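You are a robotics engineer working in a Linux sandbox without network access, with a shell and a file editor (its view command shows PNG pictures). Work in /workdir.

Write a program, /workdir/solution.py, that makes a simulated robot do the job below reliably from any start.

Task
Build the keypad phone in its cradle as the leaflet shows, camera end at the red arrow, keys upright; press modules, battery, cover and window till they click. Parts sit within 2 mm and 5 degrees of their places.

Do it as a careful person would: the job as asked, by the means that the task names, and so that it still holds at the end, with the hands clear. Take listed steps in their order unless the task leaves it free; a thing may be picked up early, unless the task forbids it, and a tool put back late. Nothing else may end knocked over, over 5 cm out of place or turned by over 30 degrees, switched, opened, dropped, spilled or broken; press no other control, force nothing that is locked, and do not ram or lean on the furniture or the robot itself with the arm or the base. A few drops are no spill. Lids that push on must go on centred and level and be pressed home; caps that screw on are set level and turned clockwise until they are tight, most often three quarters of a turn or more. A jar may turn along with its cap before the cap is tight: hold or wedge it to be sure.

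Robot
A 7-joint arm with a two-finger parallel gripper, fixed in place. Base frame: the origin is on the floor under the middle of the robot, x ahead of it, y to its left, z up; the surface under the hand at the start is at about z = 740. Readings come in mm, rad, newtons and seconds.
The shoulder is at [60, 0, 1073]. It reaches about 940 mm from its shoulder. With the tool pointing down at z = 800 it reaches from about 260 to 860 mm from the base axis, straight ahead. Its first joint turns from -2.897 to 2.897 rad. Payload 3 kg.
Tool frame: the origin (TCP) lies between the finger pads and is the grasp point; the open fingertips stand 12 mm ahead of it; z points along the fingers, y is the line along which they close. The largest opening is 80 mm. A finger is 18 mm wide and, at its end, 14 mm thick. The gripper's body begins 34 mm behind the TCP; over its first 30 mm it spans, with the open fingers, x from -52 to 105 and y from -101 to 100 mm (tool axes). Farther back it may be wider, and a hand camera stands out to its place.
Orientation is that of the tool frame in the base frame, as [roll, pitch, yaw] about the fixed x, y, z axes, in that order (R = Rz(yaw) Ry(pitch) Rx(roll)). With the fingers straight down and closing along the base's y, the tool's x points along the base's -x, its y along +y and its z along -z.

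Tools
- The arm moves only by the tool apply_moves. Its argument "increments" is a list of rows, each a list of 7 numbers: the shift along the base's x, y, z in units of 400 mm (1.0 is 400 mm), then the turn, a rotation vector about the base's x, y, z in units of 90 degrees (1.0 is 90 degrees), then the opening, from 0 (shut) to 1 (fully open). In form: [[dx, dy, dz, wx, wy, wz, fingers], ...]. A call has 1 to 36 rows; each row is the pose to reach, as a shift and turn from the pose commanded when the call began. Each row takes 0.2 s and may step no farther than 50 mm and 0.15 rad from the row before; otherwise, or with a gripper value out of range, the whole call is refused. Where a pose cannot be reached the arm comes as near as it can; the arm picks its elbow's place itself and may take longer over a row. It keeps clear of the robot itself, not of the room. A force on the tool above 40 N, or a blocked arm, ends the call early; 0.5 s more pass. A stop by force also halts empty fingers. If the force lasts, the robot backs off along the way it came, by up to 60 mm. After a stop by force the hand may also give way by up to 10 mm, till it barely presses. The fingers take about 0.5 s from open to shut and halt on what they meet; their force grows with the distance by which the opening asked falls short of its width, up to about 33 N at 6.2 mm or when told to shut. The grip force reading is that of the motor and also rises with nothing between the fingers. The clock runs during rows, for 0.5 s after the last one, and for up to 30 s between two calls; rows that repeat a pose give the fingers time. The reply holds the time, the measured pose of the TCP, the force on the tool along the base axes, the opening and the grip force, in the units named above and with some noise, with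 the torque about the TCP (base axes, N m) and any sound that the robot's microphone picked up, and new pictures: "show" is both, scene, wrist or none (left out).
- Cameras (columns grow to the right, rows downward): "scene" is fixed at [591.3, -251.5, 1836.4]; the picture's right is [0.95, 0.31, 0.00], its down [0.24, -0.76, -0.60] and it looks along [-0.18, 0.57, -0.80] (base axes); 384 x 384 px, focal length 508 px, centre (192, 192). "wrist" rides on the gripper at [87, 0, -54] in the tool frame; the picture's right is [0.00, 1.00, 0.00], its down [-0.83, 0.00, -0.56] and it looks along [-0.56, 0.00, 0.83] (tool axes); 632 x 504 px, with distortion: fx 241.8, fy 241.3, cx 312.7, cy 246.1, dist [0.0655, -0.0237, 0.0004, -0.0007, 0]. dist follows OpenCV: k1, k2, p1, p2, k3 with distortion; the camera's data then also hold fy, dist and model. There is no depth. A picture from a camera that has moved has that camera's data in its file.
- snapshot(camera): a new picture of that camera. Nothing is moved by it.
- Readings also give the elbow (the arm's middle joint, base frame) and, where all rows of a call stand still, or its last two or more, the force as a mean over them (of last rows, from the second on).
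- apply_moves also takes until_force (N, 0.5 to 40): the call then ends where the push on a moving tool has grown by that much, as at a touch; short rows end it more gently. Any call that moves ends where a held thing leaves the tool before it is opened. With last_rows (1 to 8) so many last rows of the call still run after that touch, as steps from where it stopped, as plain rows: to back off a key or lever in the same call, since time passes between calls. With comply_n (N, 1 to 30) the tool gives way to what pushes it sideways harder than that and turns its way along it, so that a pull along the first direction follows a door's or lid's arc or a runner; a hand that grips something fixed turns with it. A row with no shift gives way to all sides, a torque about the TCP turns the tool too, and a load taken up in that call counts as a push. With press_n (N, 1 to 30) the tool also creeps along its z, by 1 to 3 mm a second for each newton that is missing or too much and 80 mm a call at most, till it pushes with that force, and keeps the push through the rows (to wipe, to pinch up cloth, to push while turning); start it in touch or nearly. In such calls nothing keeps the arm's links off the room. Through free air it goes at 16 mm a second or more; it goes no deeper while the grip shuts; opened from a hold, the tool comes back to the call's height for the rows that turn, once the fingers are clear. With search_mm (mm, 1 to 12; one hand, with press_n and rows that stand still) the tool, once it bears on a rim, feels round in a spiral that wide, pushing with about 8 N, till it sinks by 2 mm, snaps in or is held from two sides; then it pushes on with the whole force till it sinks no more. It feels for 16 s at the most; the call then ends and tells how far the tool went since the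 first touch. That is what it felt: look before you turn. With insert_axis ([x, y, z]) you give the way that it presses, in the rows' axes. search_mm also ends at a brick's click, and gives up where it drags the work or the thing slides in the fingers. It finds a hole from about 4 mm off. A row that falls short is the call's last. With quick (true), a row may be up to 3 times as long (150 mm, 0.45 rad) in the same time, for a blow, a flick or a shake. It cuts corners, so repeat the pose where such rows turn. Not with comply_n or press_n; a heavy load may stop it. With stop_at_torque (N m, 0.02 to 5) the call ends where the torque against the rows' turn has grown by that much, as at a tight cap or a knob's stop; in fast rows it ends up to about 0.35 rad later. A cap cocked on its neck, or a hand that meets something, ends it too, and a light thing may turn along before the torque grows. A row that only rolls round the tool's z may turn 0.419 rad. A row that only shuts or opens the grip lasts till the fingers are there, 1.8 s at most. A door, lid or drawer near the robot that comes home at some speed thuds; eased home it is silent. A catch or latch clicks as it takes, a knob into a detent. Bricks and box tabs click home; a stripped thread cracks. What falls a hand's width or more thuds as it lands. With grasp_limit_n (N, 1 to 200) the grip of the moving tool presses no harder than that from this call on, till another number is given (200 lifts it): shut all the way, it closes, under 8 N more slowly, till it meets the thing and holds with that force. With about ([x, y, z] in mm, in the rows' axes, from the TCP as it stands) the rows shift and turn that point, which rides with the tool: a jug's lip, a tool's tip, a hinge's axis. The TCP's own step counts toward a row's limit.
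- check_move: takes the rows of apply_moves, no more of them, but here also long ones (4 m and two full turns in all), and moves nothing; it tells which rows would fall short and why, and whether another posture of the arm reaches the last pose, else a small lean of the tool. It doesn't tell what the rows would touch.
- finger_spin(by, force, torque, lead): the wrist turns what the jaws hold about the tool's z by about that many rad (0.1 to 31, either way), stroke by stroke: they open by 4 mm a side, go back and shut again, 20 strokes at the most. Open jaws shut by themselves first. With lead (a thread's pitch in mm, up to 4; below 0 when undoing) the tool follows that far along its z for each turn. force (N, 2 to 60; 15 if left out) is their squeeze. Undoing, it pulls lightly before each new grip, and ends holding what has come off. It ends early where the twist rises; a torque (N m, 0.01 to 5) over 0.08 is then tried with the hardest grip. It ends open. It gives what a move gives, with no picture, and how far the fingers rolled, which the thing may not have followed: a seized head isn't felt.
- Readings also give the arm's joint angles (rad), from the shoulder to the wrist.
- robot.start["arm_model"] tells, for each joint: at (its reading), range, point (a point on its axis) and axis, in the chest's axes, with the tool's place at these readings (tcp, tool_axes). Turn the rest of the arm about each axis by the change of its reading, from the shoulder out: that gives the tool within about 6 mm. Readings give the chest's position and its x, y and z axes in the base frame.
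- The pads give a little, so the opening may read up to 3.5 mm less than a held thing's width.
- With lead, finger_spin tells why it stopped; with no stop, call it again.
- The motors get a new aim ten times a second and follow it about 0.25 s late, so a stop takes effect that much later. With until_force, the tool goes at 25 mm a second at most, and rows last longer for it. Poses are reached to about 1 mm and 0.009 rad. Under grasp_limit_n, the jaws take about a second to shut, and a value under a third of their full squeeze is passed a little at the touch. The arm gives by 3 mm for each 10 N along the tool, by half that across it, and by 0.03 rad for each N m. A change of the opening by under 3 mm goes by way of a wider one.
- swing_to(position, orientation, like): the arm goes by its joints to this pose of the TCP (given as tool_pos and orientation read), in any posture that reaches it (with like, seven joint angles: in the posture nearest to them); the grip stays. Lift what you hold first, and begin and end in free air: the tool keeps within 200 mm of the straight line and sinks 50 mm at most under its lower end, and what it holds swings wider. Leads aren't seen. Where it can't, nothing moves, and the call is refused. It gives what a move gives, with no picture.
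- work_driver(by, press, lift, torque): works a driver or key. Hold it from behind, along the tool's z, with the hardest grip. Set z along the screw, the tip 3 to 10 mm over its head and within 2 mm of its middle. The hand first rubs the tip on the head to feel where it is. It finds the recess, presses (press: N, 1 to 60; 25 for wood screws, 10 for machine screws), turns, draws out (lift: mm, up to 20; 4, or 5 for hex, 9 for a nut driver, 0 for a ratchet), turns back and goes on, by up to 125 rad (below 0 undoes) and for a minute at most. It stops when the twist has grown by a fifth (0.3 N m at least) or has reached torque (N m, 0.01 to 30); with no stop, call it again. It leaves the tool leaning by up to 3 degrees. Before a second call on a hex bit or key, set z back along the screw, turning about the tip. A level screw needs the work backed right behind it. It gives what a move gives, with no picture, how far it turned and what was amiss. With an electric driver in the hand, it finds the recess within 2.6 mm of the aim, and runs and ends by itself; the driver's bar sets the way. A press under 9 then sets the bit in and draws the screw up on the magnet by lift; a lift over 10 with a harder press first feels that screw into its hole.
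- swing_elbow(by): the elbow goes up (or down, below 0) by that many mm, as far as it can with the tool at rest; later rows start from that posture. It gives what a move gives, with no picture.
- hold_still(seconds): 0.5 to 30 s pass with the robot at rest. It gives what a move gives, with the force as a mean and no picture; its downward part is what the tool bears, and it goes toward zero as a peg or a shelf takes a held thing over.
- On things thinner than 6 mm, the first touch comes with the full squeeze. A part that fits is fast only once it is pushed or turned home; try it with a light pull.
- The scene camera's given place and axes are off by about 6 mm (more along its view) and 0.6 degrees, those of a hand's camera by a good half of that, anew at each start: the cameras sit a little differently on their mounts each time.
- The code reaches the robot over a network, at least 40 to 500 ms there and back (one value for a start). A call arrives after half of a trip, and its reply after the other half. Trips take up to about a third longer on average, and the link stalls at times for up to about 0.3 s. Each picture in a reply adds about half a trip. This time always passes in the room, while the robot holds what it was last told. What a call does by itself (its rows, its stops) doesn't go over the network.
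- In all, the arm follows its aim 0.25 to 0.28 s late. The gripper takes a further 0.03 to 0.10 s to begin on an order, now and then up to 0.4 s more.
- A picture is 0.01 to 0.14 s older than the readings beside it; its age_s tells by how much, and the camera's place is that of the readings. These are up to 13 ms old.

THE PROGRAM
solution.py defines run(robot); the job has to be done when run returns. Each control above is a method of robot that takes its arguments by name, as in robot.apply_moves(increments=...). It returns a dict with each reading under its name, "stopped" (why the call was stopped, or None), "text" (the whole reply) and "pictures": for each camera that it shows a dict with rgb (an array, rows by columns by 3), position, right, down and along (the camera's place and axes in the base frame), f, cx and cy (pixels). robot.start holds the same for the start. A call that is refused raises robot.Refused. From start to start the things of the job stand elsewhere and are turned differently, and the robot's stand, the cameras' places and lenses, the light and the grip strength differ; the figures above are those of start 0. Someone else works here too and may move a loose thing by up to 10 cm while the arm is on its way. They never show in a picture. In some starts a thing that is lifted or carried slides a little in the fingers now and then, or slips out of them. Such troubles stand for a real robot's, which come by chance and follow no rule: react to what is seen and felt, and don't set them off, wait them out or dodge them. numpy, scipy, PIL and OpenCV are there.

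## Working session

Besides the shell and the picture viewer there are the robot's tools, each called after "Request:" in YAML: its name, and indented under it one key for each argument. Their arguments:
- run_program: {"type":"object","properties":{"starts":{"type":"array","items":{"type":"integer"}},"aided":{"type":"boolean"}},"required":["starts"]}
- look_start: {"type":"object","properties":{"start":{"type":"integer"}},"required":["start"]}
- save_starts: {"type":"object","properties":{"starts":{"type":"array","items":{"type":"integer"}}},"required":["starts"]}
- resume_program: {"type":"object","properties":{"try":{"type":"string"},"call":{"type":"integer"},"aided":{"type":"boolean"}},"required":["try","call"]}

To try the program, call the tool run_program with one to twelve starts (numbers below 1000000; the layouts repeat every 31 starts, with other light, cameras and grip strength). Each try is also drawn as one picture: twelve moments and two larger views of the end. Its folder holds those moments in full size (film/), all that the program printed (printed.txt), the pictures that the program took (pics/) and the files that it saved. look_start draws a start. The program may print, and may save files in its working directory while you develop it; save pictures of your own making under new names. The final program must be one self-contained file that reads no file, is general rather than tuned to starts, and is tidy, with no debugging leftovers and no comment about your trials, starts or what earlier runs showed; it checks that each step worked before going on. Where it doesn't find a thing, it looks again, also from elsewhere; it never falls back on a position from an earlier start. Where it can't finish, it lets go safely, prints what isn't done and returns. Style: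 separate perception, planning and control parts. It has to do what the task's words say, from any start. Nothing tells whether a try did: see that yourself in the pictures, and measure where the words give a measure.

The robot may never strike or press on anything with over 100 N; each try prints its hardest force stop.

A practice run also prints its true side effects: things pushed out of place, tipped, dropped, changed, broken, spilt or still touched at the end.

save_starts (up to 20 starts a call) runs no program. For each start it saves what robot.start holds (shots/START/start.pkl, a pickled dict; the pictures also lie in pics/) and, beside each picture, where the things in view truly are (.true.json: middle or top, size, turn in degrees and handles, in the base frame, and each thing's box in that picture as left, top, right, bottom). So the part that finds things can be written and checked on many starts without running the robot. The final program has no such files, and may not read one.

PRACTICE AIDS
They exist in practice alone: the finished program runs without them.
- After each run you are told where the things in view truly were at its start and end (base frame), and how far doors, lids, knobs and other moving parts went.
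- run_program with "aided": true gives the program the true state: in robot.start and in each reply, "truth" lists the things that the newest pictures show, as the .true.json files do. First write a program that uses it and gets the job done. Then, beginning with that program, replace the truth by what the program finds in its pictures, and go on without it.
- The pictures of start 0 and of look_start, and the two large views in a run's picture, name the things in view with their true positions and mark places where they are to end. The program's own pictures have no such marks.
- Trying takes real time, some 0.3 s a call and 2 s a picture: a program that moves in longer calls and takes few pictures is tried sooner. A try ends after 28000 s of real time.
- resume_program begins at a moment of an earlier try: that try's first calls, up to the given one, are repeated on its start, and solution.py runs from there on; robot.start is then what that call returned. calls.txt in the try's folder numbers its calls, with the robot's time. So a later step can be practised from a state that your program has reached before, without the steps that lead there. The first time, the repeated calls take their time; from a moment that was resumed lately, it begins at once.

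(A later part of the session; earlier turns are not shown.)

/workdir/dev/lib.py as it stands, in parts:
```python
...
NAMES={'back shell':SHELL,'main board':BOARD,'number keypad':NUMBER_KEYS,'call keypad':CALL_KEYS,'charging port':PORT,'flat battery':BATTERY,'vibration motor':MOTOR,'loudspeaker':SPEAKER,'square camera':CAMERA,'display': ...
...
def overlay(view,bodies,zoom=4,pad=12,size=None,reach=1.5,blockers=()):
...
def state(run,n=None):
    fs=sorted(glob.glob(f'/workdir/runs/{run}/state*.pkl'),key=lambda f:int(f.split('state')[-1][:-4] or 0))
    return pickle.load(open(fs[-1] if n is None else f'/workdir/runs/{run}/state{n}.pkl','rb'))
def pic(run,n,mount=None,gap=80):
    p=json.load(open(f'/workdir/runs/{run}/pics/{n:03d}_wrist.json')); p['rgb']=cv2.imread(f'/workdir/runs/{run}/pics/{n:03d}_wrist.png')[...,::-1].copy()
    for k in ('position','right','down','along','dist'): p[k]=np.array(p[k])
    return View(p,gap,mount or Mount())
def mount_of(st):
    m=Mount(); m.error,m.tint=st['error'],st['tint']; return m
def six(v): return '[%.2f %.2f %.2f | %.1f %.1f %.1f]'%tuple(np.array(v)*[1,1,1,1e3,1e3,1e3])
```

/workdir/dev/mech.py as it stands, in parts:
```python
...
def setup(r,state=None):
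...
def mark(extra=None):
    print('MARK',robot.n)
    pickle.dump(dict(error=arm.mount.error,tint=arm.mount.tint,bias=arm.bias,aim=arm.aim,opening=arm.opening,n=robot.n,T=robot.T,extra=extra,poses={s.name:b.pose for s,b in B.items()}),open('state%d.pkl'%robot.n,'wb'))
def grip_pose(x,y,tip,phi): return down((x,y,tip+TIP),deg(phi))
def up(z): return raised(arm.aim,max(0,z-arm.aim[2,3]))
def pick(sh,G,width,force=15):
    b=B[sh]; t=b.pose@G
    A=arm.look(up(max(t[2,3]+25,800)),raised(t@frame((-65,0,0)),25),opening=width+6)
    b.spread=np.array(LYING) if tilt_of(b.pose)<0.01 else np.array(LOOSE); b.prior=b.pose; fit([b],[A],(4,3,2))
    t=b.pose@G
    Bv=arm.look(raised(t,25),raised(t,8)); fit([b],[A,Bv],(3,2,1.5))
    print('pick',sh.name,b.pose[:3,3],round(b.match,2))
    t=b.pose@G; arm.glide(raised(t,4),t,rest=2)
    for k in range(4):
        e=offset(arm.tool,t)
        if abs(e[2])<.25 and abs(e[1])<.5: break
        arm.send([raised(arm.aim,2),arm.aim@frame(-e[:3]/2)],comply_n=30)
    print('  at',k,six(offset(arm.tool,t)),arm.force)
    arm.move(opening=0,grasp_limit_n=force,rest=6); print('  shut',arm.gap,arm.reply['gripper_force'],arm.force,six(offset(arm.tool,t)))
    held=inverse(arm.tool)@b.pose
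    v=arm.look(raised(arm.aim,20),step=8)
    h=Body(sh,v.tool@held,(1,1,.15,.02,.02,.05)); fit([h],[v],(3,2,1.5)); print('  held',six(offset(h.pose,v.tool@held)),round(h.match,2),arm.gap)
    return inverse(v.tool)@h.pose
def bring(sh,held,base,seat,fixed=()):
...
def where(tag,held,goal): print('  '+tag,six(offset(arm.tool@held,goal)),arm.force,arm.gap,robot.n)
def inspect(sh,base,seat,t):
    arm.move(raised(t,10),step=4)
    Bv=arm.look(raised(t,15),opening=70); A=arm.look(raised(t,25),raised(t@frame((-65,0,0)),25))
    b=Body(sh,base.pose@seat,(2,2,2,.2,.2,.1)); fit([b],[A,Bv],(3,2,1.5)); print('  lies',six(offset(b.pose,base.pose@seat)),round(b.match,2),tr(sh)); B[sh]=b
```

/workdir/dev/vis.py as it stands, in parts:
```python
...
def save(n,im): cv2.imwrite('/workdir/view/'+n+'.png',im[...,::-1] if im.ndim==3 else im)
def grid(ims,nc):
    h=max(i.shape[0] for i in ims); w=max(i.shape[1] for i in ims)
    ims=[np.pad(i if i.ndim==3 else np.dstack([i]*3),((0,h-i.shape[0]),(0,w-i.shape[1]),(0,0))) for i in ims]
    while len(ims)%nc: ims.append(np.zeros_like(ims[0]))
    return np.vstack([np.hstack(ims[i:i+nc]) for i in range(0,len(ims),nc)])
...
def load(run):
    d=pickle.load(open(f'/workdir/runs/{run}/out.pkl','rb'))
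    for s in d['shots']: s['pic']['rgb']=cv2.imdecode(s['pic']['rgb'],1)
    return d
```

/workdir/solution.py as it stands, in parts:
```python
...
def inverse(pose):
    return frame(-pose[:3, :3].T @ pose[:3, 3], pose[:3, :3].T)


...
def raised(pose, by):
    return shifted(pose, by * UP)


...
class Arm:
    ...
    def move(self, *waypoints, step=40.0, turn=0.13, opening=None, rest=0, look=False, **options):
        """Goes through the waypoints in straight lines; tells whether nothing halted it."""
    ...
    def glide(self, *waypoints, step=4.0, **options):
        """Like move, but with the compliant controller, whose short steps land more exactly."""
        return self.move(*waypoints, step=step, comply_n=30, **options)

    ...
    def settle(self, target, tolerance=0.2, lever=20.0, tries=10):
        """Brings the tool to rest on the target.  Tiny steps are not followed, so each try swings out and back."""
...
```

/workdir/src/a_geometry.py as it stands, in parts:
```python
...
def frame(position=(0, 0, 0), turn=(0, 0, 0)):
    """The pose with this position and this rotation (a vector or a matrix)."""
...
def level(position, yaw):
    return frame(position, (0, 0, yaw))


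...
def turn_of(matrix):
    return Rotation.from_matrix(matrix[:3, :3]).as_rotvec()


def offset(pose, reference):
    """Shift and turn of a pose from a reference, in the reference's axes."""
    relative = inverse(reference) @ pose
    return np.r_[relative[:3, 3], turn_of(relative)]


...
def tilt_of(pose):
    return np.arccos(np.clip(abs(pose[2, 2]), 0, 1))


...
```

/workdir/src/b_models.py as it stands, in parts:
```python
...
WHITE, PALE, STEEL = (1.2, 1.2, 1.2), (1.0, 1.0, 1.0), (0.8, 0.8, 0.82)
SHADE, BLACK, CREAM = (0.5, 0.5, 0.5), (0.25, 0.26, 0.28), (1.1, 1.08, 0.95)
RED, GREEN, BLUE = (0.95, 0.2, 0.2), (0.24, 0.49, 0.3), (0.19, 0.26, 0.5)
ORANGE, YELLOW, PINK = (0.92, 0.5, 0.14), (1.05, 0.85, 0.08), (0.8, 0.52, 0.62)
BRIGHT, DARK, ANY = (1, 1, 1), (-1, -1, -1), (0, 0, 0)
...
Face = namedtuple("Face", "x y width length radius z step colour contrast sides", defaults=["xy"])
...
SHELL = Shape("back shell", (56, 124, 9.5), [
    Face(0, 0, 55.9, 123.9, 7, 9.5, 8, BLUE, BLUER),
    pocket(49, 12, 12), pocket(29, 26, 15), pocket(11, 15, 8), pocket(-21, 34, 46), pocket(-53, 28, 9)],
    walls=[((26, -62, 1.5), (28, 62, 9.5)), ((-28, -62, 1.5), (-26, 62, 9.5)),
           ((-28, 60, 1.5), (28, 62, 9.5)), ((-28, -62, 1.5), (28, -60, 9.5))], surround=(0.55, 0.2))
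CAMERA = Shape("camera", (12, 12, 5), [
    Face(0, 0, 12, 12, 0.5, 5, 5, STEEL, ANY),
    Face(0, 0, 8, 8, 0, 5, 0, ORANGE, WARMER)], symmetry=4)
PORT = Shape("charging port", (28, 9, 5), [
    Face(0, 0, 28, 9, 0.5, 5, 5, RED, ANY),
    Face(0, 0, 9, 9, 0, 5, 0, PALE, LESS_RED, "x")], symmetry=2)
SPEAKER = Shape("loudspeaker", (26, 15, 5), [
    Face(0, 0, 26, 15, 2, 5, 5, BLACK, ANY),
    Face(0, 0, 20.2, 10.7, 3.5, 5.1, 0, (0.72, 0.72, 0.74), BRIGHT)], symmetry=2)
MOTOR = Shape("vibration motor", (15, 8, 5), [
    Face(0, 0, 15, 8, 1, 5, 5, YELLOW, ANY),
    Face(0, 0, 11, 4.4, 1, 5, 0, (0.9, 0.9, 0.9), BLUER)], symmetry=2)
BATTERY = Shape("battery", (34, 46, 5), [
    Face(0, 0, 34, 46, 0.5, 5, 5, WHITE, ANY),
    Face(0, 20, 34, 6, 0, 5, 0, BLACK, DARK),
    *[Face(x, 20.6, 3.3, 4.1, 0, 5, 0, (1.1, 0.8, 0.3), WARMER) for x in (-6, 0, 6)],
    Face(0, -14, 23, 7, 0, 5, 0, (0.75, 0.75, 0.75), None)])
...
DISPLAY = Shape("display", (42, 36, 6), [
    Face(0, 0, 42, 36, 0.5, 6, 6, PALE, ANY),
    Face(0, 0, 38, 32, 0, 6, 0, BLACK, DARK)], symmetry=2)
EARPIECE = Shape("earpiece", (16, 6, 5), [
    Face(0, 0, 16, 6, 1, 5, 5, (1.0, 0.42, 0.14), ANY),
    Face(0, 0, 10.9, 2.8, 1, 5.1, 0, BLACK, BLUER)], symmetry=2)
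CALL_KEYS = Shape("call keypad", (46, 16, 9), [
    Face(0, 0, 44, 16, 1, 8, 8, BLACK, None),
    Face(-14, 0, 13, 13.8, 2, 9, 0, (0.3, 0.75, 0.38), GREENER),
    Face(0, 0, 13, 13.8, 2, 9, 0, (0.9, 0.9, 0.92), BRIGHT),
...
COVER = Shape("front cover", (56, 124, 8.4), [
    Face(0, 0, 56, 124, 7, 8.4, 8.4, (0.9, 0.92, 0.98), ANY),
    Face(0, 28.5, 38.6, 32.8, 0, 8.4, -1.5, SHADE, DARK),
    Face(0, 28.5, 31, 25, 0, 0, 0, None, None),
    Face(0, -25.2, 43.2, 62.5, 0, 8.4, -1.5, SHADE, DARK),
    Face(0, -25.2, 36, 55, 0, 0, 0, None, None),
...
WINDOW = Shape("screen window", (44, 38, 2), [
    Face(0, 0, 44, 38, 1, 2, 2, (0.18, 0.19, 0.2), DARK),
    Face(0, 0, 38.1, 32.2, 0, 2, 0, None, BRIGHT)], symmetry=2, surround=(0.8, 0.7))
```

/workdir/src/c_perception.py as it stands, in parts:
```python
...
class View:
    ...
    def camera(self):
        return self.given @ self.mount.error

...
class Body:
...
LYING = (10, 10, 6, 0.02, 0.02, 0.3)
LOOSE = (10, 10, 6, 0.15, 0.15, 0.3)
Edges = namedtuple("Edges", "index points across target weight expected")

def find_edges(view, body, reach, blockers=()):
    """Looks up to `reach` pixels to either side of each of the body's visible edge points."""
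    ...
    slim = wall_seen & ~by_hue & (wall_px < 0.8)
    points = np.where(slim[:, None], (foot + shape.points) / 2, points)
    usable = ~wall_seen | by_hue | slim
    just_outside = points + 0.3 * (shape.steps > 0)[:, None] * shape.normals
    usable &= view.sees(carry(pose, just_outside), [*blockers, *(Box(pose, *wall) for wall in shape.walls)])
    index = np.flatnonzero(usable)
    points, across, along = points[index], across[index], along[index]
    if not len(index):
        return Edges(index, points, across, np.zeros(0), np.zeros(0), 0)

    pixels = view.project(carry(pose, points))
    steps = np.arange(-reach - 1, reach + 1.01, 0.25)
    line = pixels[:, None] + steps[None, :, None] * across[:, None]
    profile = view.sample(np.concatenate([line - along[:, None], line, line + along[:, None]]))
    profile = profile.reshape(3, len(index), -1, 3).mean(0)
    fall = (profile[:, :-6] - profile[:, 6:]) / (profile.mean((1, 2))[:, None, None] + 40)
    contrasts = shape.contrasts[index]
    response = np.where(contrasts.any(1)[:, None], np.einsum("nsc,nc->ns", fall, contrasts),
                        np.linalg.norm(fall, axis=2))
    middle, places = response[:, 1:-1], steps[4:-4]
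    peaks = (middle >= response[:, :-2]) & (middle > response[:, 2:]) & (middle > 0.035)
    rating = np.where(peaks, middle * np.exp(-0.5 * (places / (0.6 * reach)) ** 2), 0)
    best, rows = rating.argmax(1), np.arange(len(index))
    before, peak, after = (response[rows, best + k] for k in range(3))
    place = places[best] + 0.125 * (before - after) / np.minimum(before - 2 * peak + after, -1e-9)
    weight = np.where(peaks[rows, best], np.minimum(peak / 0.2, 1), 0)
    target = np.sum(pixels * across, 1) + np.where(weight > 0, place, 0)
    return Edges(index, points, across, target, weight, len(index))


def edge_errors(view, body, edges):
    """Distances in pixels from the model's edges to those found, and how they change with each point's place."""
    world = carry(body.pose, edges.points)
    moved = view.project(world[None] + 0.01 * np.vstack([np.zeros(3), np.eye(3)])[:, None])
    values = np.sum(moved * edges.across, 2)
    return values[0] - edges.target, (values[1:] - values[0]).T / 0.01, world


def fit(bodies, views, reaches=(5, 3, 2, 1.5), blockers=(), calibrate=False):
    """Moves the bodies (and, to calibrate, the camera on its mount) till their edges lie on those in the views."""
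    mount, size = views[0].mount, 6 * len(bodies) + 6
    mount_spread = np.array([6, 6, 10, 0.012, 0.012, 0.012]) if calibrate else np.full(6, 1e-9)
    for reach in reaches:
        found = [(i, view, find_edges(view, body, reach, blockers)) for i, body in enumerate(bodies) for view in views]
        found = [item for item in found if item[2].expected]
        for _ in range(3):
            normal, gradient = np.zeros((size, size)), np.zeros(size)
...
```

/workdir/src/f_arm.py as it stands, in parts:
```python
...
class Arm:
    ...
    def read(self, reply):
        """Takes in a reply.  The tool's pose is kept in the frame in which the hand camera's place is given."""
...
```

View /workdir/view/a.png

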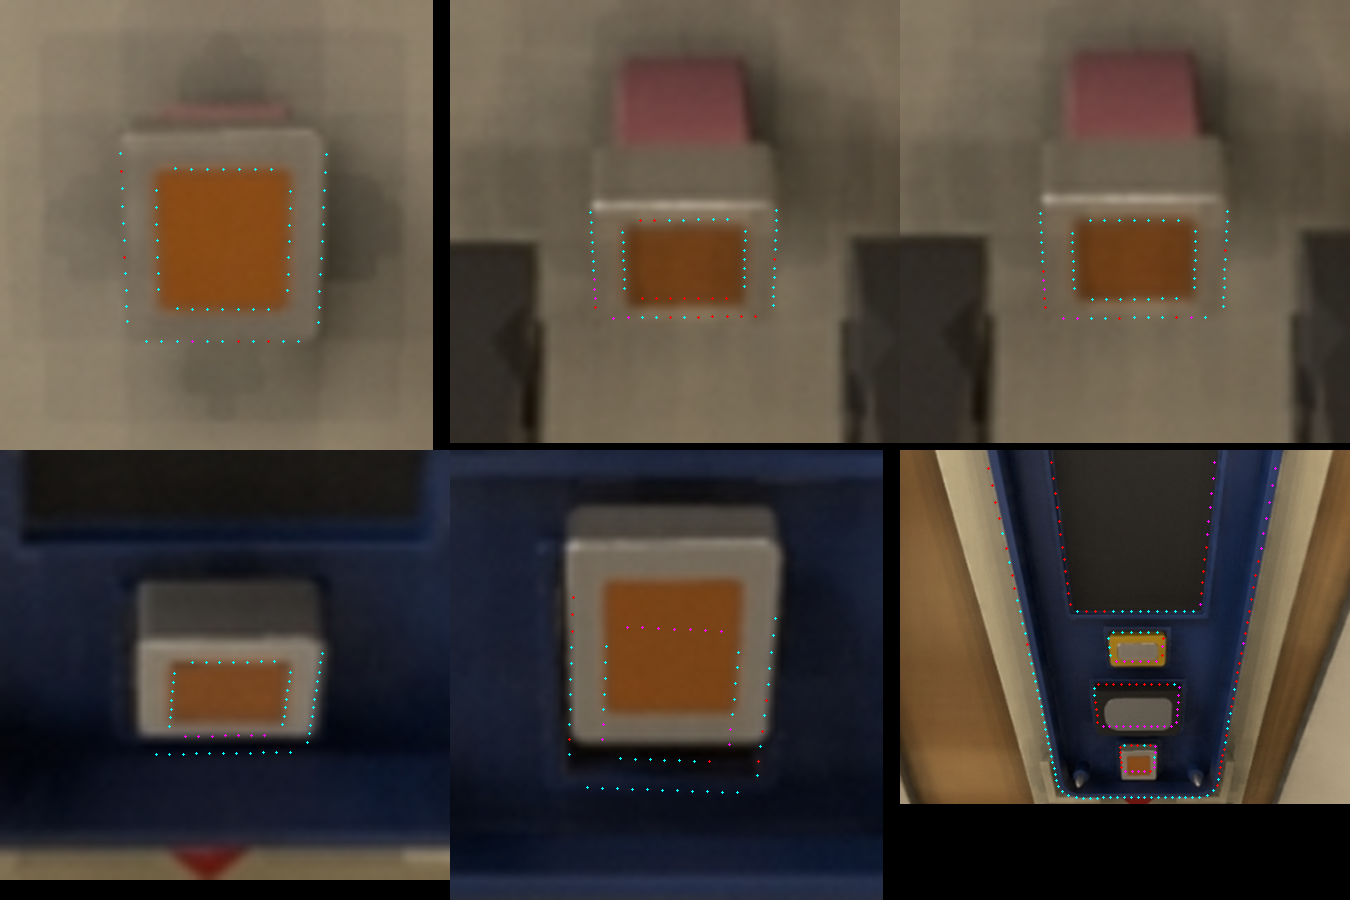

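```bash
cd /workdir && python - <<'E'
s=open('src/c_perception.py').read()
s=s.replace('Edges = namedtuple("Edges", "index points across target weight expected")','Edges = namedtuple("Edges", "index points across target weight expected response")')
s=s.replace("np.zeros(0), np.zeros(0), 0)","np.zeros(0), np.zeros(0), 0, None)")
s=s.replace("weight = np.where(peaks[rows, best], np.minimum(peak / 0.2, 1), 0)","weight = np.where(peaks[rows, best], np.minimum(peak / 0.2, 1) ** 2, 0)")
s=s.replace("return Edges(index, points, across, target, weight, len(index))","return Edges(index, points, across, target, weight, len(index), middle)")
s=s.replace('''def fit(bodies''','''def vote(body, views, shift, turn, blockers=()):
    """Moves the body by up to `shift` (x, y, z) and `turn` to where most of its edges find a strong response."""
    lever = np.hypot(*body.shape.size[:2]) / 2
    limits = np.array([*shift, turn * lever])
    axes = [np.linspace(-limit, limit, 2 * int(min(np.ceil(limit / 0.5), 8)) + 1) for limit in limits]
    trials = np.stack(np.meshgrid(*axes), -1).reshape(-1, 4).astype(np.float32)
    score = np.zeros(len(trials))
    for view in views:
        reach = np.ceil(np.linalg.norm(limits) * view.focal[0] / np.linalg.norm(view.camera[:3, 3] - body.pose[:3, 3]))
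        edges = find_edges(view, body, reach + 1, blockers)
        if edges.expected:
            _, slope, world = edge_errors(view, body, edges)
            swing = np.cross(world - body.pose[:3, 3], slope) @ body.pose[:3, 2] / lever
            middle = edges.response.shape[1] // 2
            strength = np.sqrt(np.clip(edges.response, 0, 0.5))
            for rates, profile in zip(np.c_[slope @ body.pose[:3, :3], swing], strength):
                score += profile[np.clip(4 * trials @ rates + middle + 0.5, 0, 2 * middle).astype(int)]
    best = trials[np.argmax(score - 1e-3 * np.linalg.norm(trials, axis=1))]
    body.pose = body.pose @ level(best[:3], best[3] / lever)
    return body


def fit(bodies''')
open('src/c_perception.py','w').write(s)
E
cat > dev/t16.py <<'E'
from lib import *
import time
run='014_start10'; st=state(run,20); m=mount_of(st)
A,Bv,H=[pic(run,n,m,g) for n,g in((29,18),(30,18),(36,11))]
rng=np.random.default_rng(0)
for k in range(6):
    t=time.time()
    b=Body(CAMERA,st['poses']['camera']@level(rng.uniform(-2,2,3)*[1,1,.5],rng.uniform(-.1,.1)),LYING); vote(b,[A,Bv],(3,3,1.5),.15); fit([b],[A,Bv],(2,1.5,1.5)); print(b.pose[:3,3],turn_of(b.pose),b.match,time.time()-t)
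ims=[overlay(v,[b],size=450,pad=20) for v in (A,Bv)]
S=state(run,44)['poses']['back shell']; goal=S@frame((0,49,2.2))
V=[pic(run,n,m,70) for n in (57,59)]
b=Body(CAMERA,goal,(3,3,3,.2,.2,.1)); vote(b,V,(4,4,3),.15); fit([b],V,(2,1.5,1.5)); print(six(offset(b.pose,goal)),b.match)
ims+=[overlay(v,[b],size=450,pad=20) for v in V]
S=state(run,88)['poses']['back shell']
V=[pic(run,n,m,70) for n in (111,112)]
for sh,y in((CAMERA,49),(SPEAKER,29),(MOTOR,11)):
    goal=S@frame((0,y,2.2)); b=Body(sh,goal,(3,3,3,.2,.2,.1)); vote(b,V,(4,4,3),.15); fit([b],V,(2,1.5,1.5)); print(six(offset(b.pose,goal)),b.match)
    if sh is SPEAKER: ims+=[overlay(v,[b],size=450,pad=20) for v in V]
save('a',grid(ims,3))
print({k:(t['size'],t['foot_top_z']) for k,t in st['T'].items()})
E
cd dev; python t16.py
```

```text
[166.06 590.99 752.8 ] [ 0.   0.  -0.8] 0.8032786885245902 0.08924341201782227
[166.05 590.99 752.8 ] [ 0.   0.  -0.8] 0.7950819672131147 0.0975339412689209
[165.81 590.68 754.5 ] [-0.   -0.   -0.81] 0.819672131147541 0.096954345703125
[166.05 590.99 752.8 ] [ 0.   0.  -0.8] 0.8032786885245902 0.0916132926940918
[166.05 590.99 752.8 ] [ 0.   0.  -0.8] 0.8032786885245902 0.11153316497802734
[166.05 590.99 752.8 ] [ 0.   0.  -0.8] 0.8032786885245902 0.07982945442199707
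[-0.65 -3.95 1.54 | -199.1 -3.2 2.3] 0.9918032786885246
[0.21 -0.28 0.79 | -11.9 -2.9 3.2] 1.0
[0.10 -0.09 1.79 | -8.9 3.4 7.6] 0.9672897196261683
[0.18 -0.18 0.34 | -13.2 0.2 12.0] 0.9693877551020408Traceback (most recent call last):
  File "/workdir/dev/t16.py", line 20, in <module>
    print({k:(t['size'],t['foot_top_z']) for k,t in st['T'].items()})
              ~^^^^^^^^
KeyError: 'size'
```

View /workdir/view/a.png

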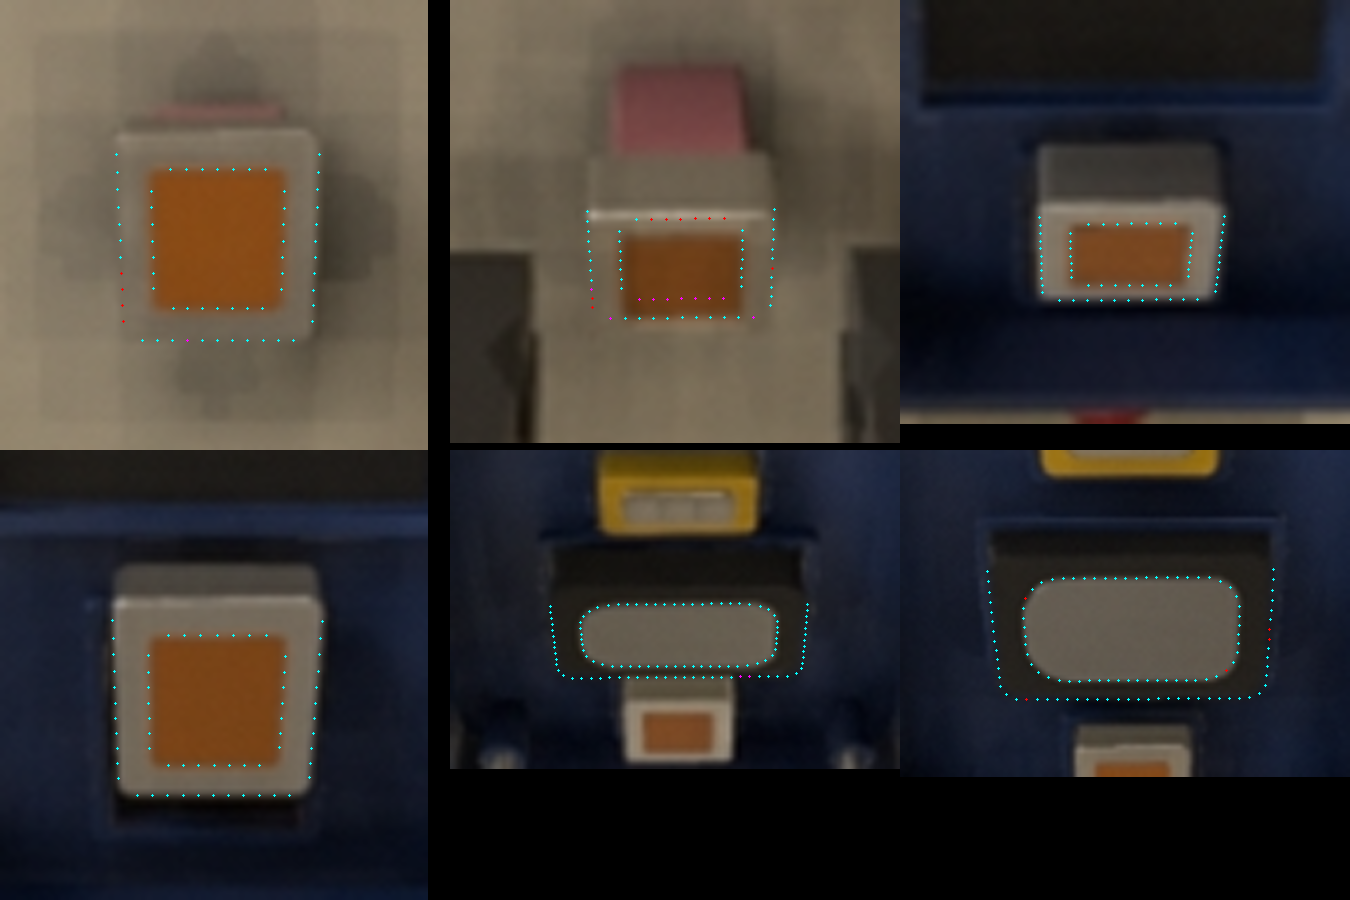

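```bash
cd /workdir && sed -i 's/Face(0, 0, 12, 12, 0.5, 5, 5, STEEL, ANY)/Face(0, 0, 12, 12, 0.5, 5, 5, STEEL, BRIGHT)/' src/b_models.py && cat dev/t1.py dev/t2.py && cd dev && python -c "
from lib import *
st=state('014_start10',7)
print(list(st['T'].values())[0])
for k,t in st['T'].items(): print(k,t.get('size_mm') or t.get('extent'),t['foot_top_z'])"; python t1.py; python t2.py
```

```text
from lib import *
import time
out={}
for run in ['010_start10','010_start0','010_start4','010_start7','010_start18','010_start29']:
    d=load(run); m=Mount()
    m.tint=np.median(d['shots'][2]['pic']['rgb'][485:495,250:380].reshape(-1,3),0); m.tint/=m.tint.mean()
    V=[View(s['pic'],s['gap'],m) for s in d['shots']]
    B={n:Body(sh,true_pose(d['truth'][n]),(1,1,0.3 if d['truth'][n]['tilt']==0 else 3,*([0.002 if d['truth'][n]['tilt']==0 else 0.1]*2),0.02)) for n,sh in NAMES.items()}
    t=time.time()
    big=[B[n] for n in('back shell','main board','display','screen window','flat battery','loudspeaker','call keypad')]
    fit(big,V[:4],(8,6,4,3,2),calibrate=True)
    print(run,offset(m.error,np.eye(4))*[1,1,1,1e3,1e3,1e3])
    fit(big[:2]+big[3:4]+big[5:],V,(8,5,3,2,1.5),calibrate=True)
    B['flat battery'].pose=B['flat battery'].prior
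    fit(list(B.values()),V,(3,2,1.5),calibrate=True)
    print(run,offset(m.error,np.eye(4))*[1,1,1,1e3,1e3,1e3],time.time()-t)
    print('   ',{n[-7:]:round(float(b.match),2) for n,b in B.items()})
    out[run]=(m.error,m.tint,{n:b.pose for n,b in B.items()})
pickle.dump(out,open('/workdir/dev/fits.pkl','wb'))
from lib import *
import sys
F=pickle.load(open('/workdir/dev/fits.pkl','rb'))
names=sys.argv[1:] or list(NAMES)
acc={}
for run,(err,tint,poses) in F.items():
    d=load(run); m=Mount(); m.error=err; m.tint=tint
    V=[(s['tag'],View(s['pic'],s['gap'],m)) for s in d['shots']]
    for n in names:
        sh=NAMES[n]; b=Body(sh,poses[n],(1,1,1,.1,.1,.1))
        for tag,v in V:
            if np.linalg.norm(v.camera[:3,3]-b.pose[:3,3])>190: continue
            e=find_edges(v,b,3)
            if not e.expected: continue
            er,slope,w=edge_errors(v,b,e)
            sl=slope@b.pose[:3,:3]
            for k,i in enumerate(e.index):
                nn=sh.normals[i]; side=('+x' if nn[0]>.99 else '-x' if nn[0]<-.99 else '+y' if nn[1]>.99 else '-y' if nn[1]<-.99 else 'c')
                sn=sl[k]@nn
                acc.setdefault((n,sh.face_of[i],side),[]).append((-er[k]/sn,sl[k,2]/sn,e.weight[k],sn,e.points[k,2]!=sh.points[i,2]))
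for n in names:
    print(n)
    for f,face in enumerate(NAMES[n].faces):
        s=''
        for side in('+x','-x','+y','-y','c'):
            a=np.array(acc.get((n,f,side),[]))
            if not len(a): continue
            ok=a[:,2]>0
            if ok.sum()<3: s+=f' {side} none'; continue
            r=a[ok,0]; med=np.median(r)
            s+=f' | {side} {med:+.2f} ~{np.median(abs(r-med)):.2f} {ok.mean():.0%}'
        A=np.array([x for side in('+x','-x','+y','-y') for x in acc.get((n,f,side),[])])
        if len(A):
            S=np.array([j for j,side in enumerate(('+x','-x','+y','-y')) for x in acc.get((n,f,side),[])])
            ok=(A[:,2]>0)&(A[:,4]==0); X=np.c_[np.eye(4)[S],A[:,1]][ok]; y=A[ok,0]; w=np.ones(len(y))
            for _ in range(10):
                c=np.linalg.solve(X.T@(w[:,None]*X)+1e-2*np.eye(5),X.T@(w*y)); w=1/(1+((y-X@c)/.2)**2)
            s+=f'  dz {c[4]:+.2f}'
        if s: print('  ',f,tuple(face[:4]),s)
if 'back shell' in names:
  for faces in ([0],[1,2,3,4,5]):
    X=[];y=[]
    for f in faces:
      for j,side in enumerate(('+x','-x','+y','-y')):
        for a in acc[('back shell',f,side)]:
            if a[2]>0: X.append([*np.eye(4)[j],a[1]*(1-a[4]),a[1]*a[4],a[4]]); y.append(a[0])
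    X=np.array(X);y=np.array(y);w=np.ones(len(y))
    for _ in range(10):
        c=np.linalg.solve(X.T@(w[:,None]*X)+1e-2*np.eye(7),X.T@(w*y)); w=1/(1+((y-X@c)/.2)**2)
    print(faces,c,np.median(abs(y-X@c)))
{'name': 'back shell', 'centre': [360.0, 578.0, 751.0], 'size': [56.0, 124.0, 13.0], 'yaw': -46.0, 'tilt': 0, 'foot_top_z': [745.0, 758.0]}
back shell None [745.0, 758.0]
main board None [754.0, 758.0]
number keypad None [754.0, 763.0]
call keypad None [754.0, 763.0]
charging port None [754.0, 759.0]
flat battery None [754.0, 759.0]
vibration motor None [754.0, 759.0]
loudspeaker None [754.0, 759.0]
square camera None [754.0, 759.0]
display None [754.0, 760.0]
earpiece None [754.0, 759.0]
front cover None [745.0, 755.0]
screen window None [754.0, 756.0]
parts board None [740.0, 754.0]
leaflet None [740.0, 1005.0]
black plug None [740.0, 748.0]
010_start10 [0.57 0.89 7.11 1.89 0.9  6.56]
010_start10 [-0.31  1.6   7.16  0.56  0.94  5.81] 16.42019486427307
    {'k shell': 0.73, 'n board': 0.91, ' keypad': 0.88, 'ng port': 0.8, 'battery': 0.91, 'n motor': 0.85, 'speaker': 0.94, ' camera': 0.64, 'display': 0.56, 'arpiece': 0.78, 't cover': 0.91, ' window': 0.97}
010_start0 [-0.6  -0.79 -3.6   1.3  -3.79  2.58]
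010_start0 [ 0.27 -0.99 -3.65 -0.17 -3.32  2.38] 16.110864877700806
    {'k shell': 0.88, 'n board': 0.73, ' keypad': 0.88, 'ng port': 0.79, 'battery': 0.89, 'n motor': 0.84, 'speaker': 0.9, ' camera': 0.71, 'display': 0.83, 'arpiece': 0.78, 't cover': 0.9, ' window': 0.96}
010_start4 [ 1.2   3.83  3.83  0.72  3.25 -6.95]
010_start4 [ 0.89  3.09  3.79  2.05  3.94 -6.74] 15.51537561416626
    {'k shell': 0.9, 'n board': 0.91, ' keypad': 0.9, 'ng port': 0.83, 'battery': 0.92, 'n motor': 0.88, 'speaker': 0.94, ' camera': 0.74, 'display': 0.92, 'arpiece': 0.82, 't cover': 0.77, ' window': 0.96}
010_start7 [-0.17  3.22  0.56 -6.91  2.48 -0.87]
010_start7 [-0.29  2.72  0.64 -7.45  2.85 -1.59] 15.879541158676147
    {'k shell': 0.96, 'n board': 0.83, ' keypad': 0.86, 'ng port': 0.87, 'battery': 0.95, 'n motor': 0.86, 'speaker': 0.92, ' camera': 0.68, 'display': 0.91, 'arpiece': 0.89, 't cover': 0.94, ' window': 0.97}
010_start18 [-1.31  6.33 -0.82 -2.42 -8.45  0.23]
010_start18 [-1.27  6.31 -0.66 -3.49 -9.18  0.27] 16.08934783935547
    {'k shell': 0.88, 'n board': 0.92, ' keypad': 0.85, 'ng port': 0.83, 'battery': 0.9, 'n motor': 0.68, 'speaker': 0.93, ' camera': 0.64, 'display': 0.93, 'arpiece': 0.87, 't cover': 0.93, ' window': 0.94}
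010_start29 [ 1.43 -2.11 -5.83 -7.94 -3.42  0.87]
010_start29 [ 0.83 -1.38 -5.52 -7.07 -2.9   0.8 ] 15.584154844284058
    {'k shell': 0.92, 'n board': 0.69, ' keypad': 0.9, 'ng port': 0.81, 'battery': 0.86, 'n motor': 0.85, 'speaker': 0.93, ' camera': 0.62, 'display': 0.81, 'arpiece': 0.75, 't cover': 0.78, ' window': 0.9}
back shell
   0 (0, 0, 55.9, 123.9)  | +x -0.04 ~0.19 100% | -x +0.03 ~0.16 100% | +y +0.05 ~0.12 100% | -y -0.07 ~0.15 100% | c -0.06 ~0.14 100%  dz +0.09
   1 (0, 49, 12.55, 12.55)  | +x +0.00 ~0.12 100% | -x -0.07 ~0.17 100% | +y -0.10 ~0.17 96% | -y +0.01 ~0.15 100%  dz +0.10
   2 (0, 29, 26.55, 15.55)  | +x -0.01 ~0.12 100% | -x -0.00 ~0.17 100% | +y -0.05 ~0.14 100% | -y -0.03 ~0.11 99%  dz +0.07
   3 (0, 11, 15.55, 8.55)  | +x +0.01 ~0.11 100% | -x +0.01 ~0.15 100% | +y -0.02 ~0.13 100% | -y -0.04 ~0.12 100%  dz +0.08
   4 (0, -21, 34.55, 46.55)  | +x -0.02 ~0.11 100% | -x -0.02 ~0.16 100% | +y -0.05 ~0.12 100% | -y -0.04 ~0.11 100%  dz -0.04
   5 (0, -53, 28.55, 9.55)  | +x -0.01 ~0.11 99% | -x -0.01 ~0.12 100% | +y -0.04 ~0.13 100% | -y -0.15 ~0.14 100%  dz -0.06
main board
   1 (0, -25.4, 49.4, 65.6)  | +x -0.06 ~0.09 100% | -x -0.03 ~0.08 100% | +y -0.03 ~0.16 100% | -y -0.07 ~0.05 100%  dz +0.12
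   2 (0, -25.4, 46.6, 62.8)  | +x -0.02 ~0.07 100% | -x -0.15 ~0.09 100% | +y -0.03 ~0.08 100% | -y -0.08 ~0.10 100%  dz -0.05
   3 (0, 28.4, 45.2, 39.2)  | +x +0.07 ~0.09 100% | -x +0.09 ~0.09 93% | +y -0.00 ~0.12 100% | -y +0.06 ~0.04 100%  dz +0.09
   4 (0, 28.4, 42.8, 36.8)  | +x +0.02 ~0.08 100% | -x -0.13 ~0.10 100% | +y +0.07 ~0.03 100% | -y +0.19 ~0.12 100%  dz -0.08
   5 (-14, -2, 5, 5)  | c -0.13 ~0.23 90%
   6 (-14, -17, 5, 5)  | c -0.06 ~0.18 88%
   7 (-14, -28, 5, 5)  | c -0.06 ~0.19 97%
   8 (-14, -39, 5, 5)  | c -0.05 ~0.16 97%
   9 (-14, -50, 5, 5)  | c -0.05 ~0.14 98%
   10 (0, -2, 5, 5)  | c -0.08 ~0.16 97%
   11 (0, -17, 5, 5)  | c -0.03 ~0.21 91%
   12 (0, -28, 5, 5)  | c -0.09 ~0.17 89%
   13 (0, -39, 5, 5)  | c -0.08 ~0.18 93%
   14 (0, -50, 5, 5)  | c -0.07 ~0.13 98%
   15 (14, -2, 5, 5)  | c -0.09 ~0.21 94%
   16 (14, -17, 5, 5)  | c -0.06 ~0.19 90%
   17 (14, -28, 5, 5)  | c -0.08 ~0.17 90%
   18 (14, -39, 5, 5)  | c -0.10 ~0.16 92%
   19 (14, -50, 5, 5)  | c -0.08 ~0.16 96%
number keypad
   1 (-14, -16.5, 12.9, 9.8)  | +x -0.11 ~0.10 100% | -x +0.04 ~0.06 100% | +y -0.01 ~0.07 100% | -y +0.41 ~0.28 100% | c +0.05 ~0.11 100%  dz +0.01
   3 (-14, -5.5, 12.9, 9.8)  | +x -0.10 ~0.11 100% | -x +0.03 ~0.06 100% | +y -0.07 ~0.10 100% | -y -0.00 ~0.08 100% | c +0.03 ~0.11 100%  dz +0.06
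   5 (-14, 5.5, 12.9, 9.8)  | +x -0.10 ~0.09 100% | -x +0.00 ~0.06 100% | +y -0.04 ~0.10 100% | -y +0.03 ~0.11 100% | c +0.01 ~0.10 100%  dz +0.05
   7 (-14, 16.5, 12.9, 9.8)  | +x -0.05 ~0.08 100% | -x -0.02 ~0.08 100% | +y -0.07 ~0.13 100% | -y +0.00 ~0.11 100% | c -0.00 ~0.12 100%  dz +0.09
   9 (0, -16.5, 12.9, 9.8)  | +x -0.11 ~0.11 100% | -x +0.02 ~0.06 100% | +y -0.02 ~0.10 100% | -y +0.26 ~0.23 100% | c +0.06 ~0.11 100%  dz -0.03
   11 (0, -5.5, 12.9, 9.8)  | +x -0.12 ~0.11 100% | -x -0.00 ~0.07 100% | +y -0.02 ~0.12 100% | -y -0.04 ~0.11 100% | c +0.02 ~0.10 100%  dz +0.06
   13 (0, 5.5, 12.9, 9.8)  | +x -0.09 ~0.10 100% | -x +0.00 ~0.07 100% | +y -0.02 ~0.09 100% | -y -0.06 ~0.11 100% | c +0.02 ~0.11 100%  dz +0.04
   15 (0, 16.5, 12.9, 9.8)  | +x -0.04 ~0.11 100% | -x -0.03 ~0.08 100% | +y -0.01 ~0.09 97% | -y -0.03 ~0.13 100% | c +0.01 ~0.12 99%  dz +0.10
   17 (14, -16.5, 12.9, 9.8)  | +x +0.12 ~0.21 100% | -x +0.03 ~0.09 100% | +y -0.01 ~0.09 100% | -y +0.16 ~0.21 100% | c +0.09 ~0.12 100%  dz -0.19
   19 (14, -5.5, 12.9, 9.8)  | +x +0.20 ~0.23 100% | -x -0.00 ~0.07 100% | +y -0.03 ~0.09 100% | -y -0.04 ~0.10 100% | c +0.07 ~0.11 100%  dz -0.07
   21 (14, 5.5, 12.9, 9.8)  | +x +0.20 ~0.23 100% | -x -0.01 ~0.07 100% | +y +0.02 ~0.09 100% | -y -0.08 ~0.11 100% | c +0.06 ~0.10 100%  dz +0.00
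   23 (14, 16.5, 12.9, 9.8)  | +x +0.08 ~0.31 100% | -x -0.01 ~0.08 100% | +y -0.03 ~0.14 85% | -y -0.08 ~0.14 100% | c +0.02 ~0.13 96%  dz +0.05
call keypad
   1 (-14, 0, 13, 13.8)  | +x -0.03 ~0.11 100% | -x +0.01 ~0.10 100% | +y -0.08 ~0.09 100% | -y -0.01 ~0.11 100% | c -0.05 ~0.12 100%  dz -0.05
   2 (0, 0, 13, 13.8)  | +x -0.00 ~0.10 100% | -x -0.11 ~0.19 100% | +y -0.10 ~0.10 86% | -y +0.03 ~0.17 100% | c -0.04 ~0.12 97%  dz +0.19
   3 (14, 0, 13, 13.8)  | +x -0.04 ~0.10 100% | -x -0.05 ~0.13 100% | +y -0.03 ~0.07 100% | -y +0.05 ~0.15 100% | c -0.05 ~0.11 100%  dz -0.01
charging port
   0 (0, 0, 28, 9)  | +x -0.16 ~0.10 100% | -x -0.07 ~0.10 100% | +y -0.02 ~0.13 98% | -y -0.05 ~0.11 99%  dz -0.07
   1 (0, 0, 9, 9)  | +x +0.06 ~0.18 100% | -x +0.10 ~0.19 100%  dz +0.40
flat battery
   0 (0, 0, 34, 46)  | +x +0.02 ~0.09 100% | -x +0.00 ~0.08 100% | +y -0.04 ~0.12 100% | -y -0.01 ~0.06 100%  dz -0.02
   1 (0, 20, 34, 6)  | +x -0.01 ~0.09 100% | -x +0.31 ~0.27 100% | +y -0.02 ~0.12 100% | -y -0.10 ~0.11 100%  dz +0.05
   2 (-6, 20.6, 3.3, 4.1)  | +x -0.03 ~0.11 100% | -x -0.03 ~0.11 100% | +y +0.13 ~0.09 100% | -y -0.03 ~0.11 100%  dz -0.00
   3 (0, 20.6, 3.3, 4.1)  | +x -0.02 ~0.13 100% | -x -0.00 ~0.12 100% | +y +0.13 ~0.12 100% | -y -0.02 ~0.08 100%  dz +0.05
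   4 (6, 20.6, 3.3, 4.1)  | +x -0.00 ~0.12 100% | -x -0.02 ~0.12 100% | +y +0.11 ~0.10 100% | -y -0.00 ~0.10 100%  dz +0.06
vibration motor
   0 (0, 0, 15, 8)  | +x -0.14 ~0.09 88% | -x -0.12 ~0.14 100% | +y -0.04 ~0.15 100% | -y -0.09 ~0.14 100%  dz -0.02
   1 (0, 0, 11, 4.4)  | +x -0.04 ~0.12 88% | -x +0.04 ~0.20 88% | +y +0.01 ~0.12 99% | -y -0.04 ~0.11 100%  dz +0.05
loudspeaker
   0 (0, 0, 26, 15)  | +x -0.07 ~0.12 100% | -x -0.11 ~0.11 100% | +y -0.09 ~0.10 100% | -y -0.06 ~0.06 100% | c -0.19 ~0.12 100%  dz -0.04
   1 (0, 0, 20.2, 10.7)  | +x +0.07 ~0.12 100% | -x -0.05 ~0.14 100% | +y +0.08 ~0.11 100% | -y -0.05 ~0.08 100% | c -0.03 ~0.18 100%  dz +0.10
square camera
   0 (0, 0, 12, 12)  | +x -0.30 ~0.27 54% | -x -0.13 ~0.12 65% | +y -0.16 ~0.17 47% | -y -0.26 ~0.18 43%  dz -0.17
   1 (0, 0, 8, 8)  | +x -0.04 ~0.11 100% | -x +0.01 ~0.13 100% | +y -0.01 ~0.10 100% | -y -0.02 ~0.11 100%  dz -0.04
display
   0 (0, 0, 42, 36)  | +x -0.12 ~0.14 98% | -x -0.13 ~0.12 98% | +y -0.28 ~0.29 100% | -y -0.05 ~0.16 89%  dz -0.21
   1 (0, 0, 38, 32)  | +x -0.06 ~0.10 100% | -x +0.04 ~0.11 100% | +y +0.02 ~0.15 92% | -y -0.07 ~0.13 98%  dz +0.12
earpiece
   0 (0, 0, 16, 6)  | +x -0.03 ~0.12 100% | -x +0.05 ~0.07 100% | +y -0.08 ~0.15 100% | -y +0.04 ~0.14 100%  dz -0.06
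   1 (0, 0, 10.9, 2.8)  | +x +0.01 ~0.13 100% | -x -0.11 ~0.16 100% | +y +0.01 ~0.10 95% | -y -0.10 ~0.14 100%  dz +0.16
front cover
   0 (0, 0, 56, 124)  | +x +0.02 ~0.09 96% | -x +0.05 ~0.11 98% | +y +0.07 ~0.12 98% | -y +0.02 ~0.15 98% | c -0.07 ~0.12 97%  dz -0.02
   1 (0, 28.5, 38.6, 32.8)  | +x +0.05 ~0.10 100% | -x +0.17 ~0.11 100% | +y +0.02 ~0.05 100% | -y +0.13 ~0.14 99%  dz +0.02
   3 (0, -25.2, 43.2, 62.5)  | +x +0.03 ~0.08 100% | -x +0.02 ~0.13 89% | +y +0.06 ~0.12 98% | -y +0.03 ~0.10 100%  dz +0.11
   5 (0, 53.5, 12, 2.4)  | +y -0.07 ~0.12 100% | -y +0.13 ~0.12 100%  dz +0.05
screen window
   0 (0, 0, 44, 38)  | +x -0.13 ~0.11 100% | -x -0.03 ~0.08 100% | +y -0.06 ~0.11 100% | -y -0.02 ~0.04 100%  dz -0.06
   1 (0, 0, 38.1, 32.2)  | +x -0.00 ~0.08 100% | -x +0.02 ~0.11 100% | +y +0.06 ~0.14 100% | -y +0.01 ~0.09 100%  dz +0.06
[0] [ 0.03 -0.01  0.   -0.04  0.09 -0.07 -0.14] 0.15472324290782857
[1, 2, 3, 4, 5] [-0.01  0.04 -0.01 -0.04 -0.01 -0.12 -0.01] 0.12976235849640239Traceback (most recent call last):
  File "<string>", line 5, in <module>
    for k,t in st['T'].items(): print(k,t.get('size_mm') or t.get('extent'),t['foot_top_z'])
                                                                            ~^^^^^^^^^^^^^^
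KeyError: 'foot_top_z'
```

```bash
cd /workdir/dev && python -c "
from lib import *
F=pickle.load(open('fits.pkl','rb'))
for n in NAMES: print('%16s'%n,np.array([F[r][2][n][2,3] for r in F]), np.array([tilt_of(F[r][2][n])*1e3 for r in F]).round())
"
```

```text
      back shell [744.81 744.68 742.58 744.6  744.56 742.93] [ 3.  3. 95.  1.  2. 91.]
      main board [753.88 753.87 753.39 753.58 753.81 753.88] [1. 3. 1. 2. 1. 2.]
   number keypad [754.07 754.   753.9  753.78 753.9  754.06] [3. 6. 6. 3. 6. 4.]
     call keypad [753.63 753.83 753.65 753.7  753.76 753.96] [2. 2. 1. 1. 1. 2.]
   charging port [754.08 753.79 753.75 753.77 754.02 753.7 ] [1. 1. 1. 1. 1. 1.]
    flat battery [754.73 754.57 754.4  754.45 754.6  754.62] [1. 3. 4. 3. 2. 1.]
 vibration motor [754.12 753.99 753.93 753.83 754.34 753.97] [0. 0. 0. 0. 0. 0.]
     loudspeaker [754.35 754.21 754.11 754.09 754.21 754.12] [1. 2. 2. 2. 2. 1.]
   square camera [754.67 754.48 754.32 754.31 754.56 754.53] [0. 0. 0. 0. 0. 0.]
         display [753.96 754.06 753.92 753.91 753.94 754.02] [3. 3. 2. 2. 3. 4.]
        earpiece [754.37 754.36 754.41 754.38 754.23 754.29] [0. 0. 0. 0. 0. 0.]
     front cover [745.33 745.44 743.71 745.2  745.17 744.91] [ 2.  3. 63.  2.  3. 82.]
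   screen window [754.23 754.13 754.11 754.03 753.96 753.99] [2. 5. 4. 2. 3. 4.]
```

```bash
cd /workdir && python - <<'E'
s=open('src/b_models.py').read()
for a,b in [("12, 12, 0.5, 5, 5, STEEL","11.7, 11.7, 0.5, 5.3, 5, STEEL"),("8, 8, 0, 5, 0, ORANGE","8, 8, 0, 5.55, 0, ORANGE"),
 ("Face(0, 0, 28, 9, 0.5, 5, 5, RED","Face(0, 0, 27.8, 8.9, 0.5, 4.9, 5, RED"),("9, 9, 0, 5, 0, PALE","9, 9, 0, 5.3, 0, PALE"),
 ("26, 15, 2, 5, 5, BLACK","25.8, 14.85, 2, 5.2, 5, BLACK"),("3.5, 5.1, 0,","3.5, 5.45, 0,"),
 ("15, 8, 1, 5, 5, YELLOW","14.75, 7.9, 1, 5.1, 5, YELLOW"),("11, 4.4, 1, 5, 0,","11, 4.4, 1, 5.2, 0,"),
 ("34, 46, 0.5, 5, 5, WHITE","34, 46, 0.5, 5.6, 5, WHITE"),("34, 6, 0, 5, 0, BLACK","34, 6, 0, 5.7, 0, BLACK"),("4.1, 0, 5, 0,","4.1, 0, 5.7, 0,"),
 ("42, 36, 0.5, 6, 6, PALE, ANY","41.8, 35.8, 0.5, 5.9, 6, PALE, ANY"),("38, 32, 0, 6, 0, BLACK","38, 32, 0, 6.15, 0, BLACK"),
 ("16, 6, 1, 5, 5,","16, 6, 1, 5.4, 5,"),("2.8, 1, 5.1, 0,","2.8, 1, 5.65, 0,"),("13, 13.8, 2, 9, 0","13, 13.8, 2, 8.85, 0"),
 ("44, 38, 1, 2, 2,","43.9, 37.9, 1, 2.1, 2,"),("32.2, 0, 2, 0,","32.2, 0, 2.2, 0,")]:
    assert a in s,a
    s=s.replace(a,b)
open('src/b_models.py','w').write(s)
s=open('dev/mech.py').read()
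s=s.replace("b.prior=b.pose; fit([b],[A],(4,3,2))","b.spread[2]=.5 if tilt_of(b.pose)<0.01 and sh not in (SHELL,COVER) else 5; b.prior=frame([*b.pose[:2,3],754 if sh not in (SHELL,COVER) else b.pose[2,3]],b.pose[:3,:3]); b.pose=b.prior; vote(b,[A],(3,3,0),.06); fit([b],[A],(2,1.5))")
s=s.replace("fit([b],[A,Bv],(3,2,1.5))\n    print('pick'","fit([b],[A,Bv],(2,1.5,1.5))\n    print('pick'")
s=s.replace("fit([b],[A,Bv],(3,2,1.5)); print('  lies'","vote(b,[A,Bv],(3,3,3),.06); fit([b],[A,Bv],(2,1.5,1.5)); print('  lies'")
s+='''
def descend(t,held,goal,z0,z1,limit=6,tol=.2,lever=20):
    ok=arm.settle(raised(t,z0),tol,lever); where('hover %s'%ok,held,goal); n=arm.snaps; z=z0
    while z>z1+.01 and arm.force[2]<limit and arm.snaps==n:
        dz=min(.8,z-z1); z-=dz; arm.glide(raised(arm.aim,-dz),rest=2); where('down %.1f'%z,held,goal)
def release(w):
    if arm.force[2]>2: arm.glide(raised(arm.aim,.3*arm.force[2]-.4),rest=2)
    arm.move(opening=w,rest=3); print('  open',arm.gap,arm.force)
def press(t,limit=14,z0=3):
    arm.move(up(t[2,3]+12)); arm.move(raised(t,12),opening=0,rest=3); arm.glide(raised(t,z0),rest=1); n=arm.snaps; log=[]
    while arm.force[2]<limit and arm.snaps==n and len(log)<12:
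        arm.glide(raised(arm.aim,-.9),rest=2); log.append('%.1f:%.1f'%(arm.tool[2,3]-t[2,3],arm.force[2]))
    if arm.snaps>n:
        arm.glide(raised(arm.aim,-1.5),rest=2); log.append('snap %.1f:%.1f'%(arm.tool[2,3]-t[2,3],arm.force[2]))
    print('  press',*log); arm.move(raised(t,10),step=4)
'''
open('dev/mech.py','w').write(s)
E
cat > dev/e5.py <<'E'
def run(r):
    setup(r,'/workdir/runs/014_start10/state88.pkl'); base=B[SHELL]
    for y in (29,42,11): press(base.pose@grip_pose(0,y,7.2,270))
    sh=PORT; seat=frame((0,-53,2.2)); held=bring(sh,pick(sh,grip_pose(0,0,3.6,270),28,20),base,seat,(CAMERA,SPEAKER,MOTOR)); goal=base.pose@seat; t=goal@inverse(held)
    descend(t,held,goal,5.5,3,2); release(30); inspect(sh,base,seat,t); mark()
    press(base.pose@grip_pose(0,-49.5,7.2,270)); inspect(sh,base,seat,t); mark()
    sh=BATTERY; seat=frame((0,-21,2.2)); held=bring(sh,pick(sh,grip_pose(0,0,3.8,180),46,20),base,seat,(CAMERA,SPEAKER,MOTOR,PORT)); goal=base.pose@seat; t=goal@inverse(held)
    descend(t,held,goal,4,0,3); release(48); inspect(sh,base,seat,t); mark()
    press(base.pose@grip_pose(0,-21,7.2,180)); inspect(sh,base,seat,t); mark()
E
cat src/*.py dev/debug.py dev/mech.py dev/e5.py > solution.py; python -c "import solution"
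```

```text
(no output)
```

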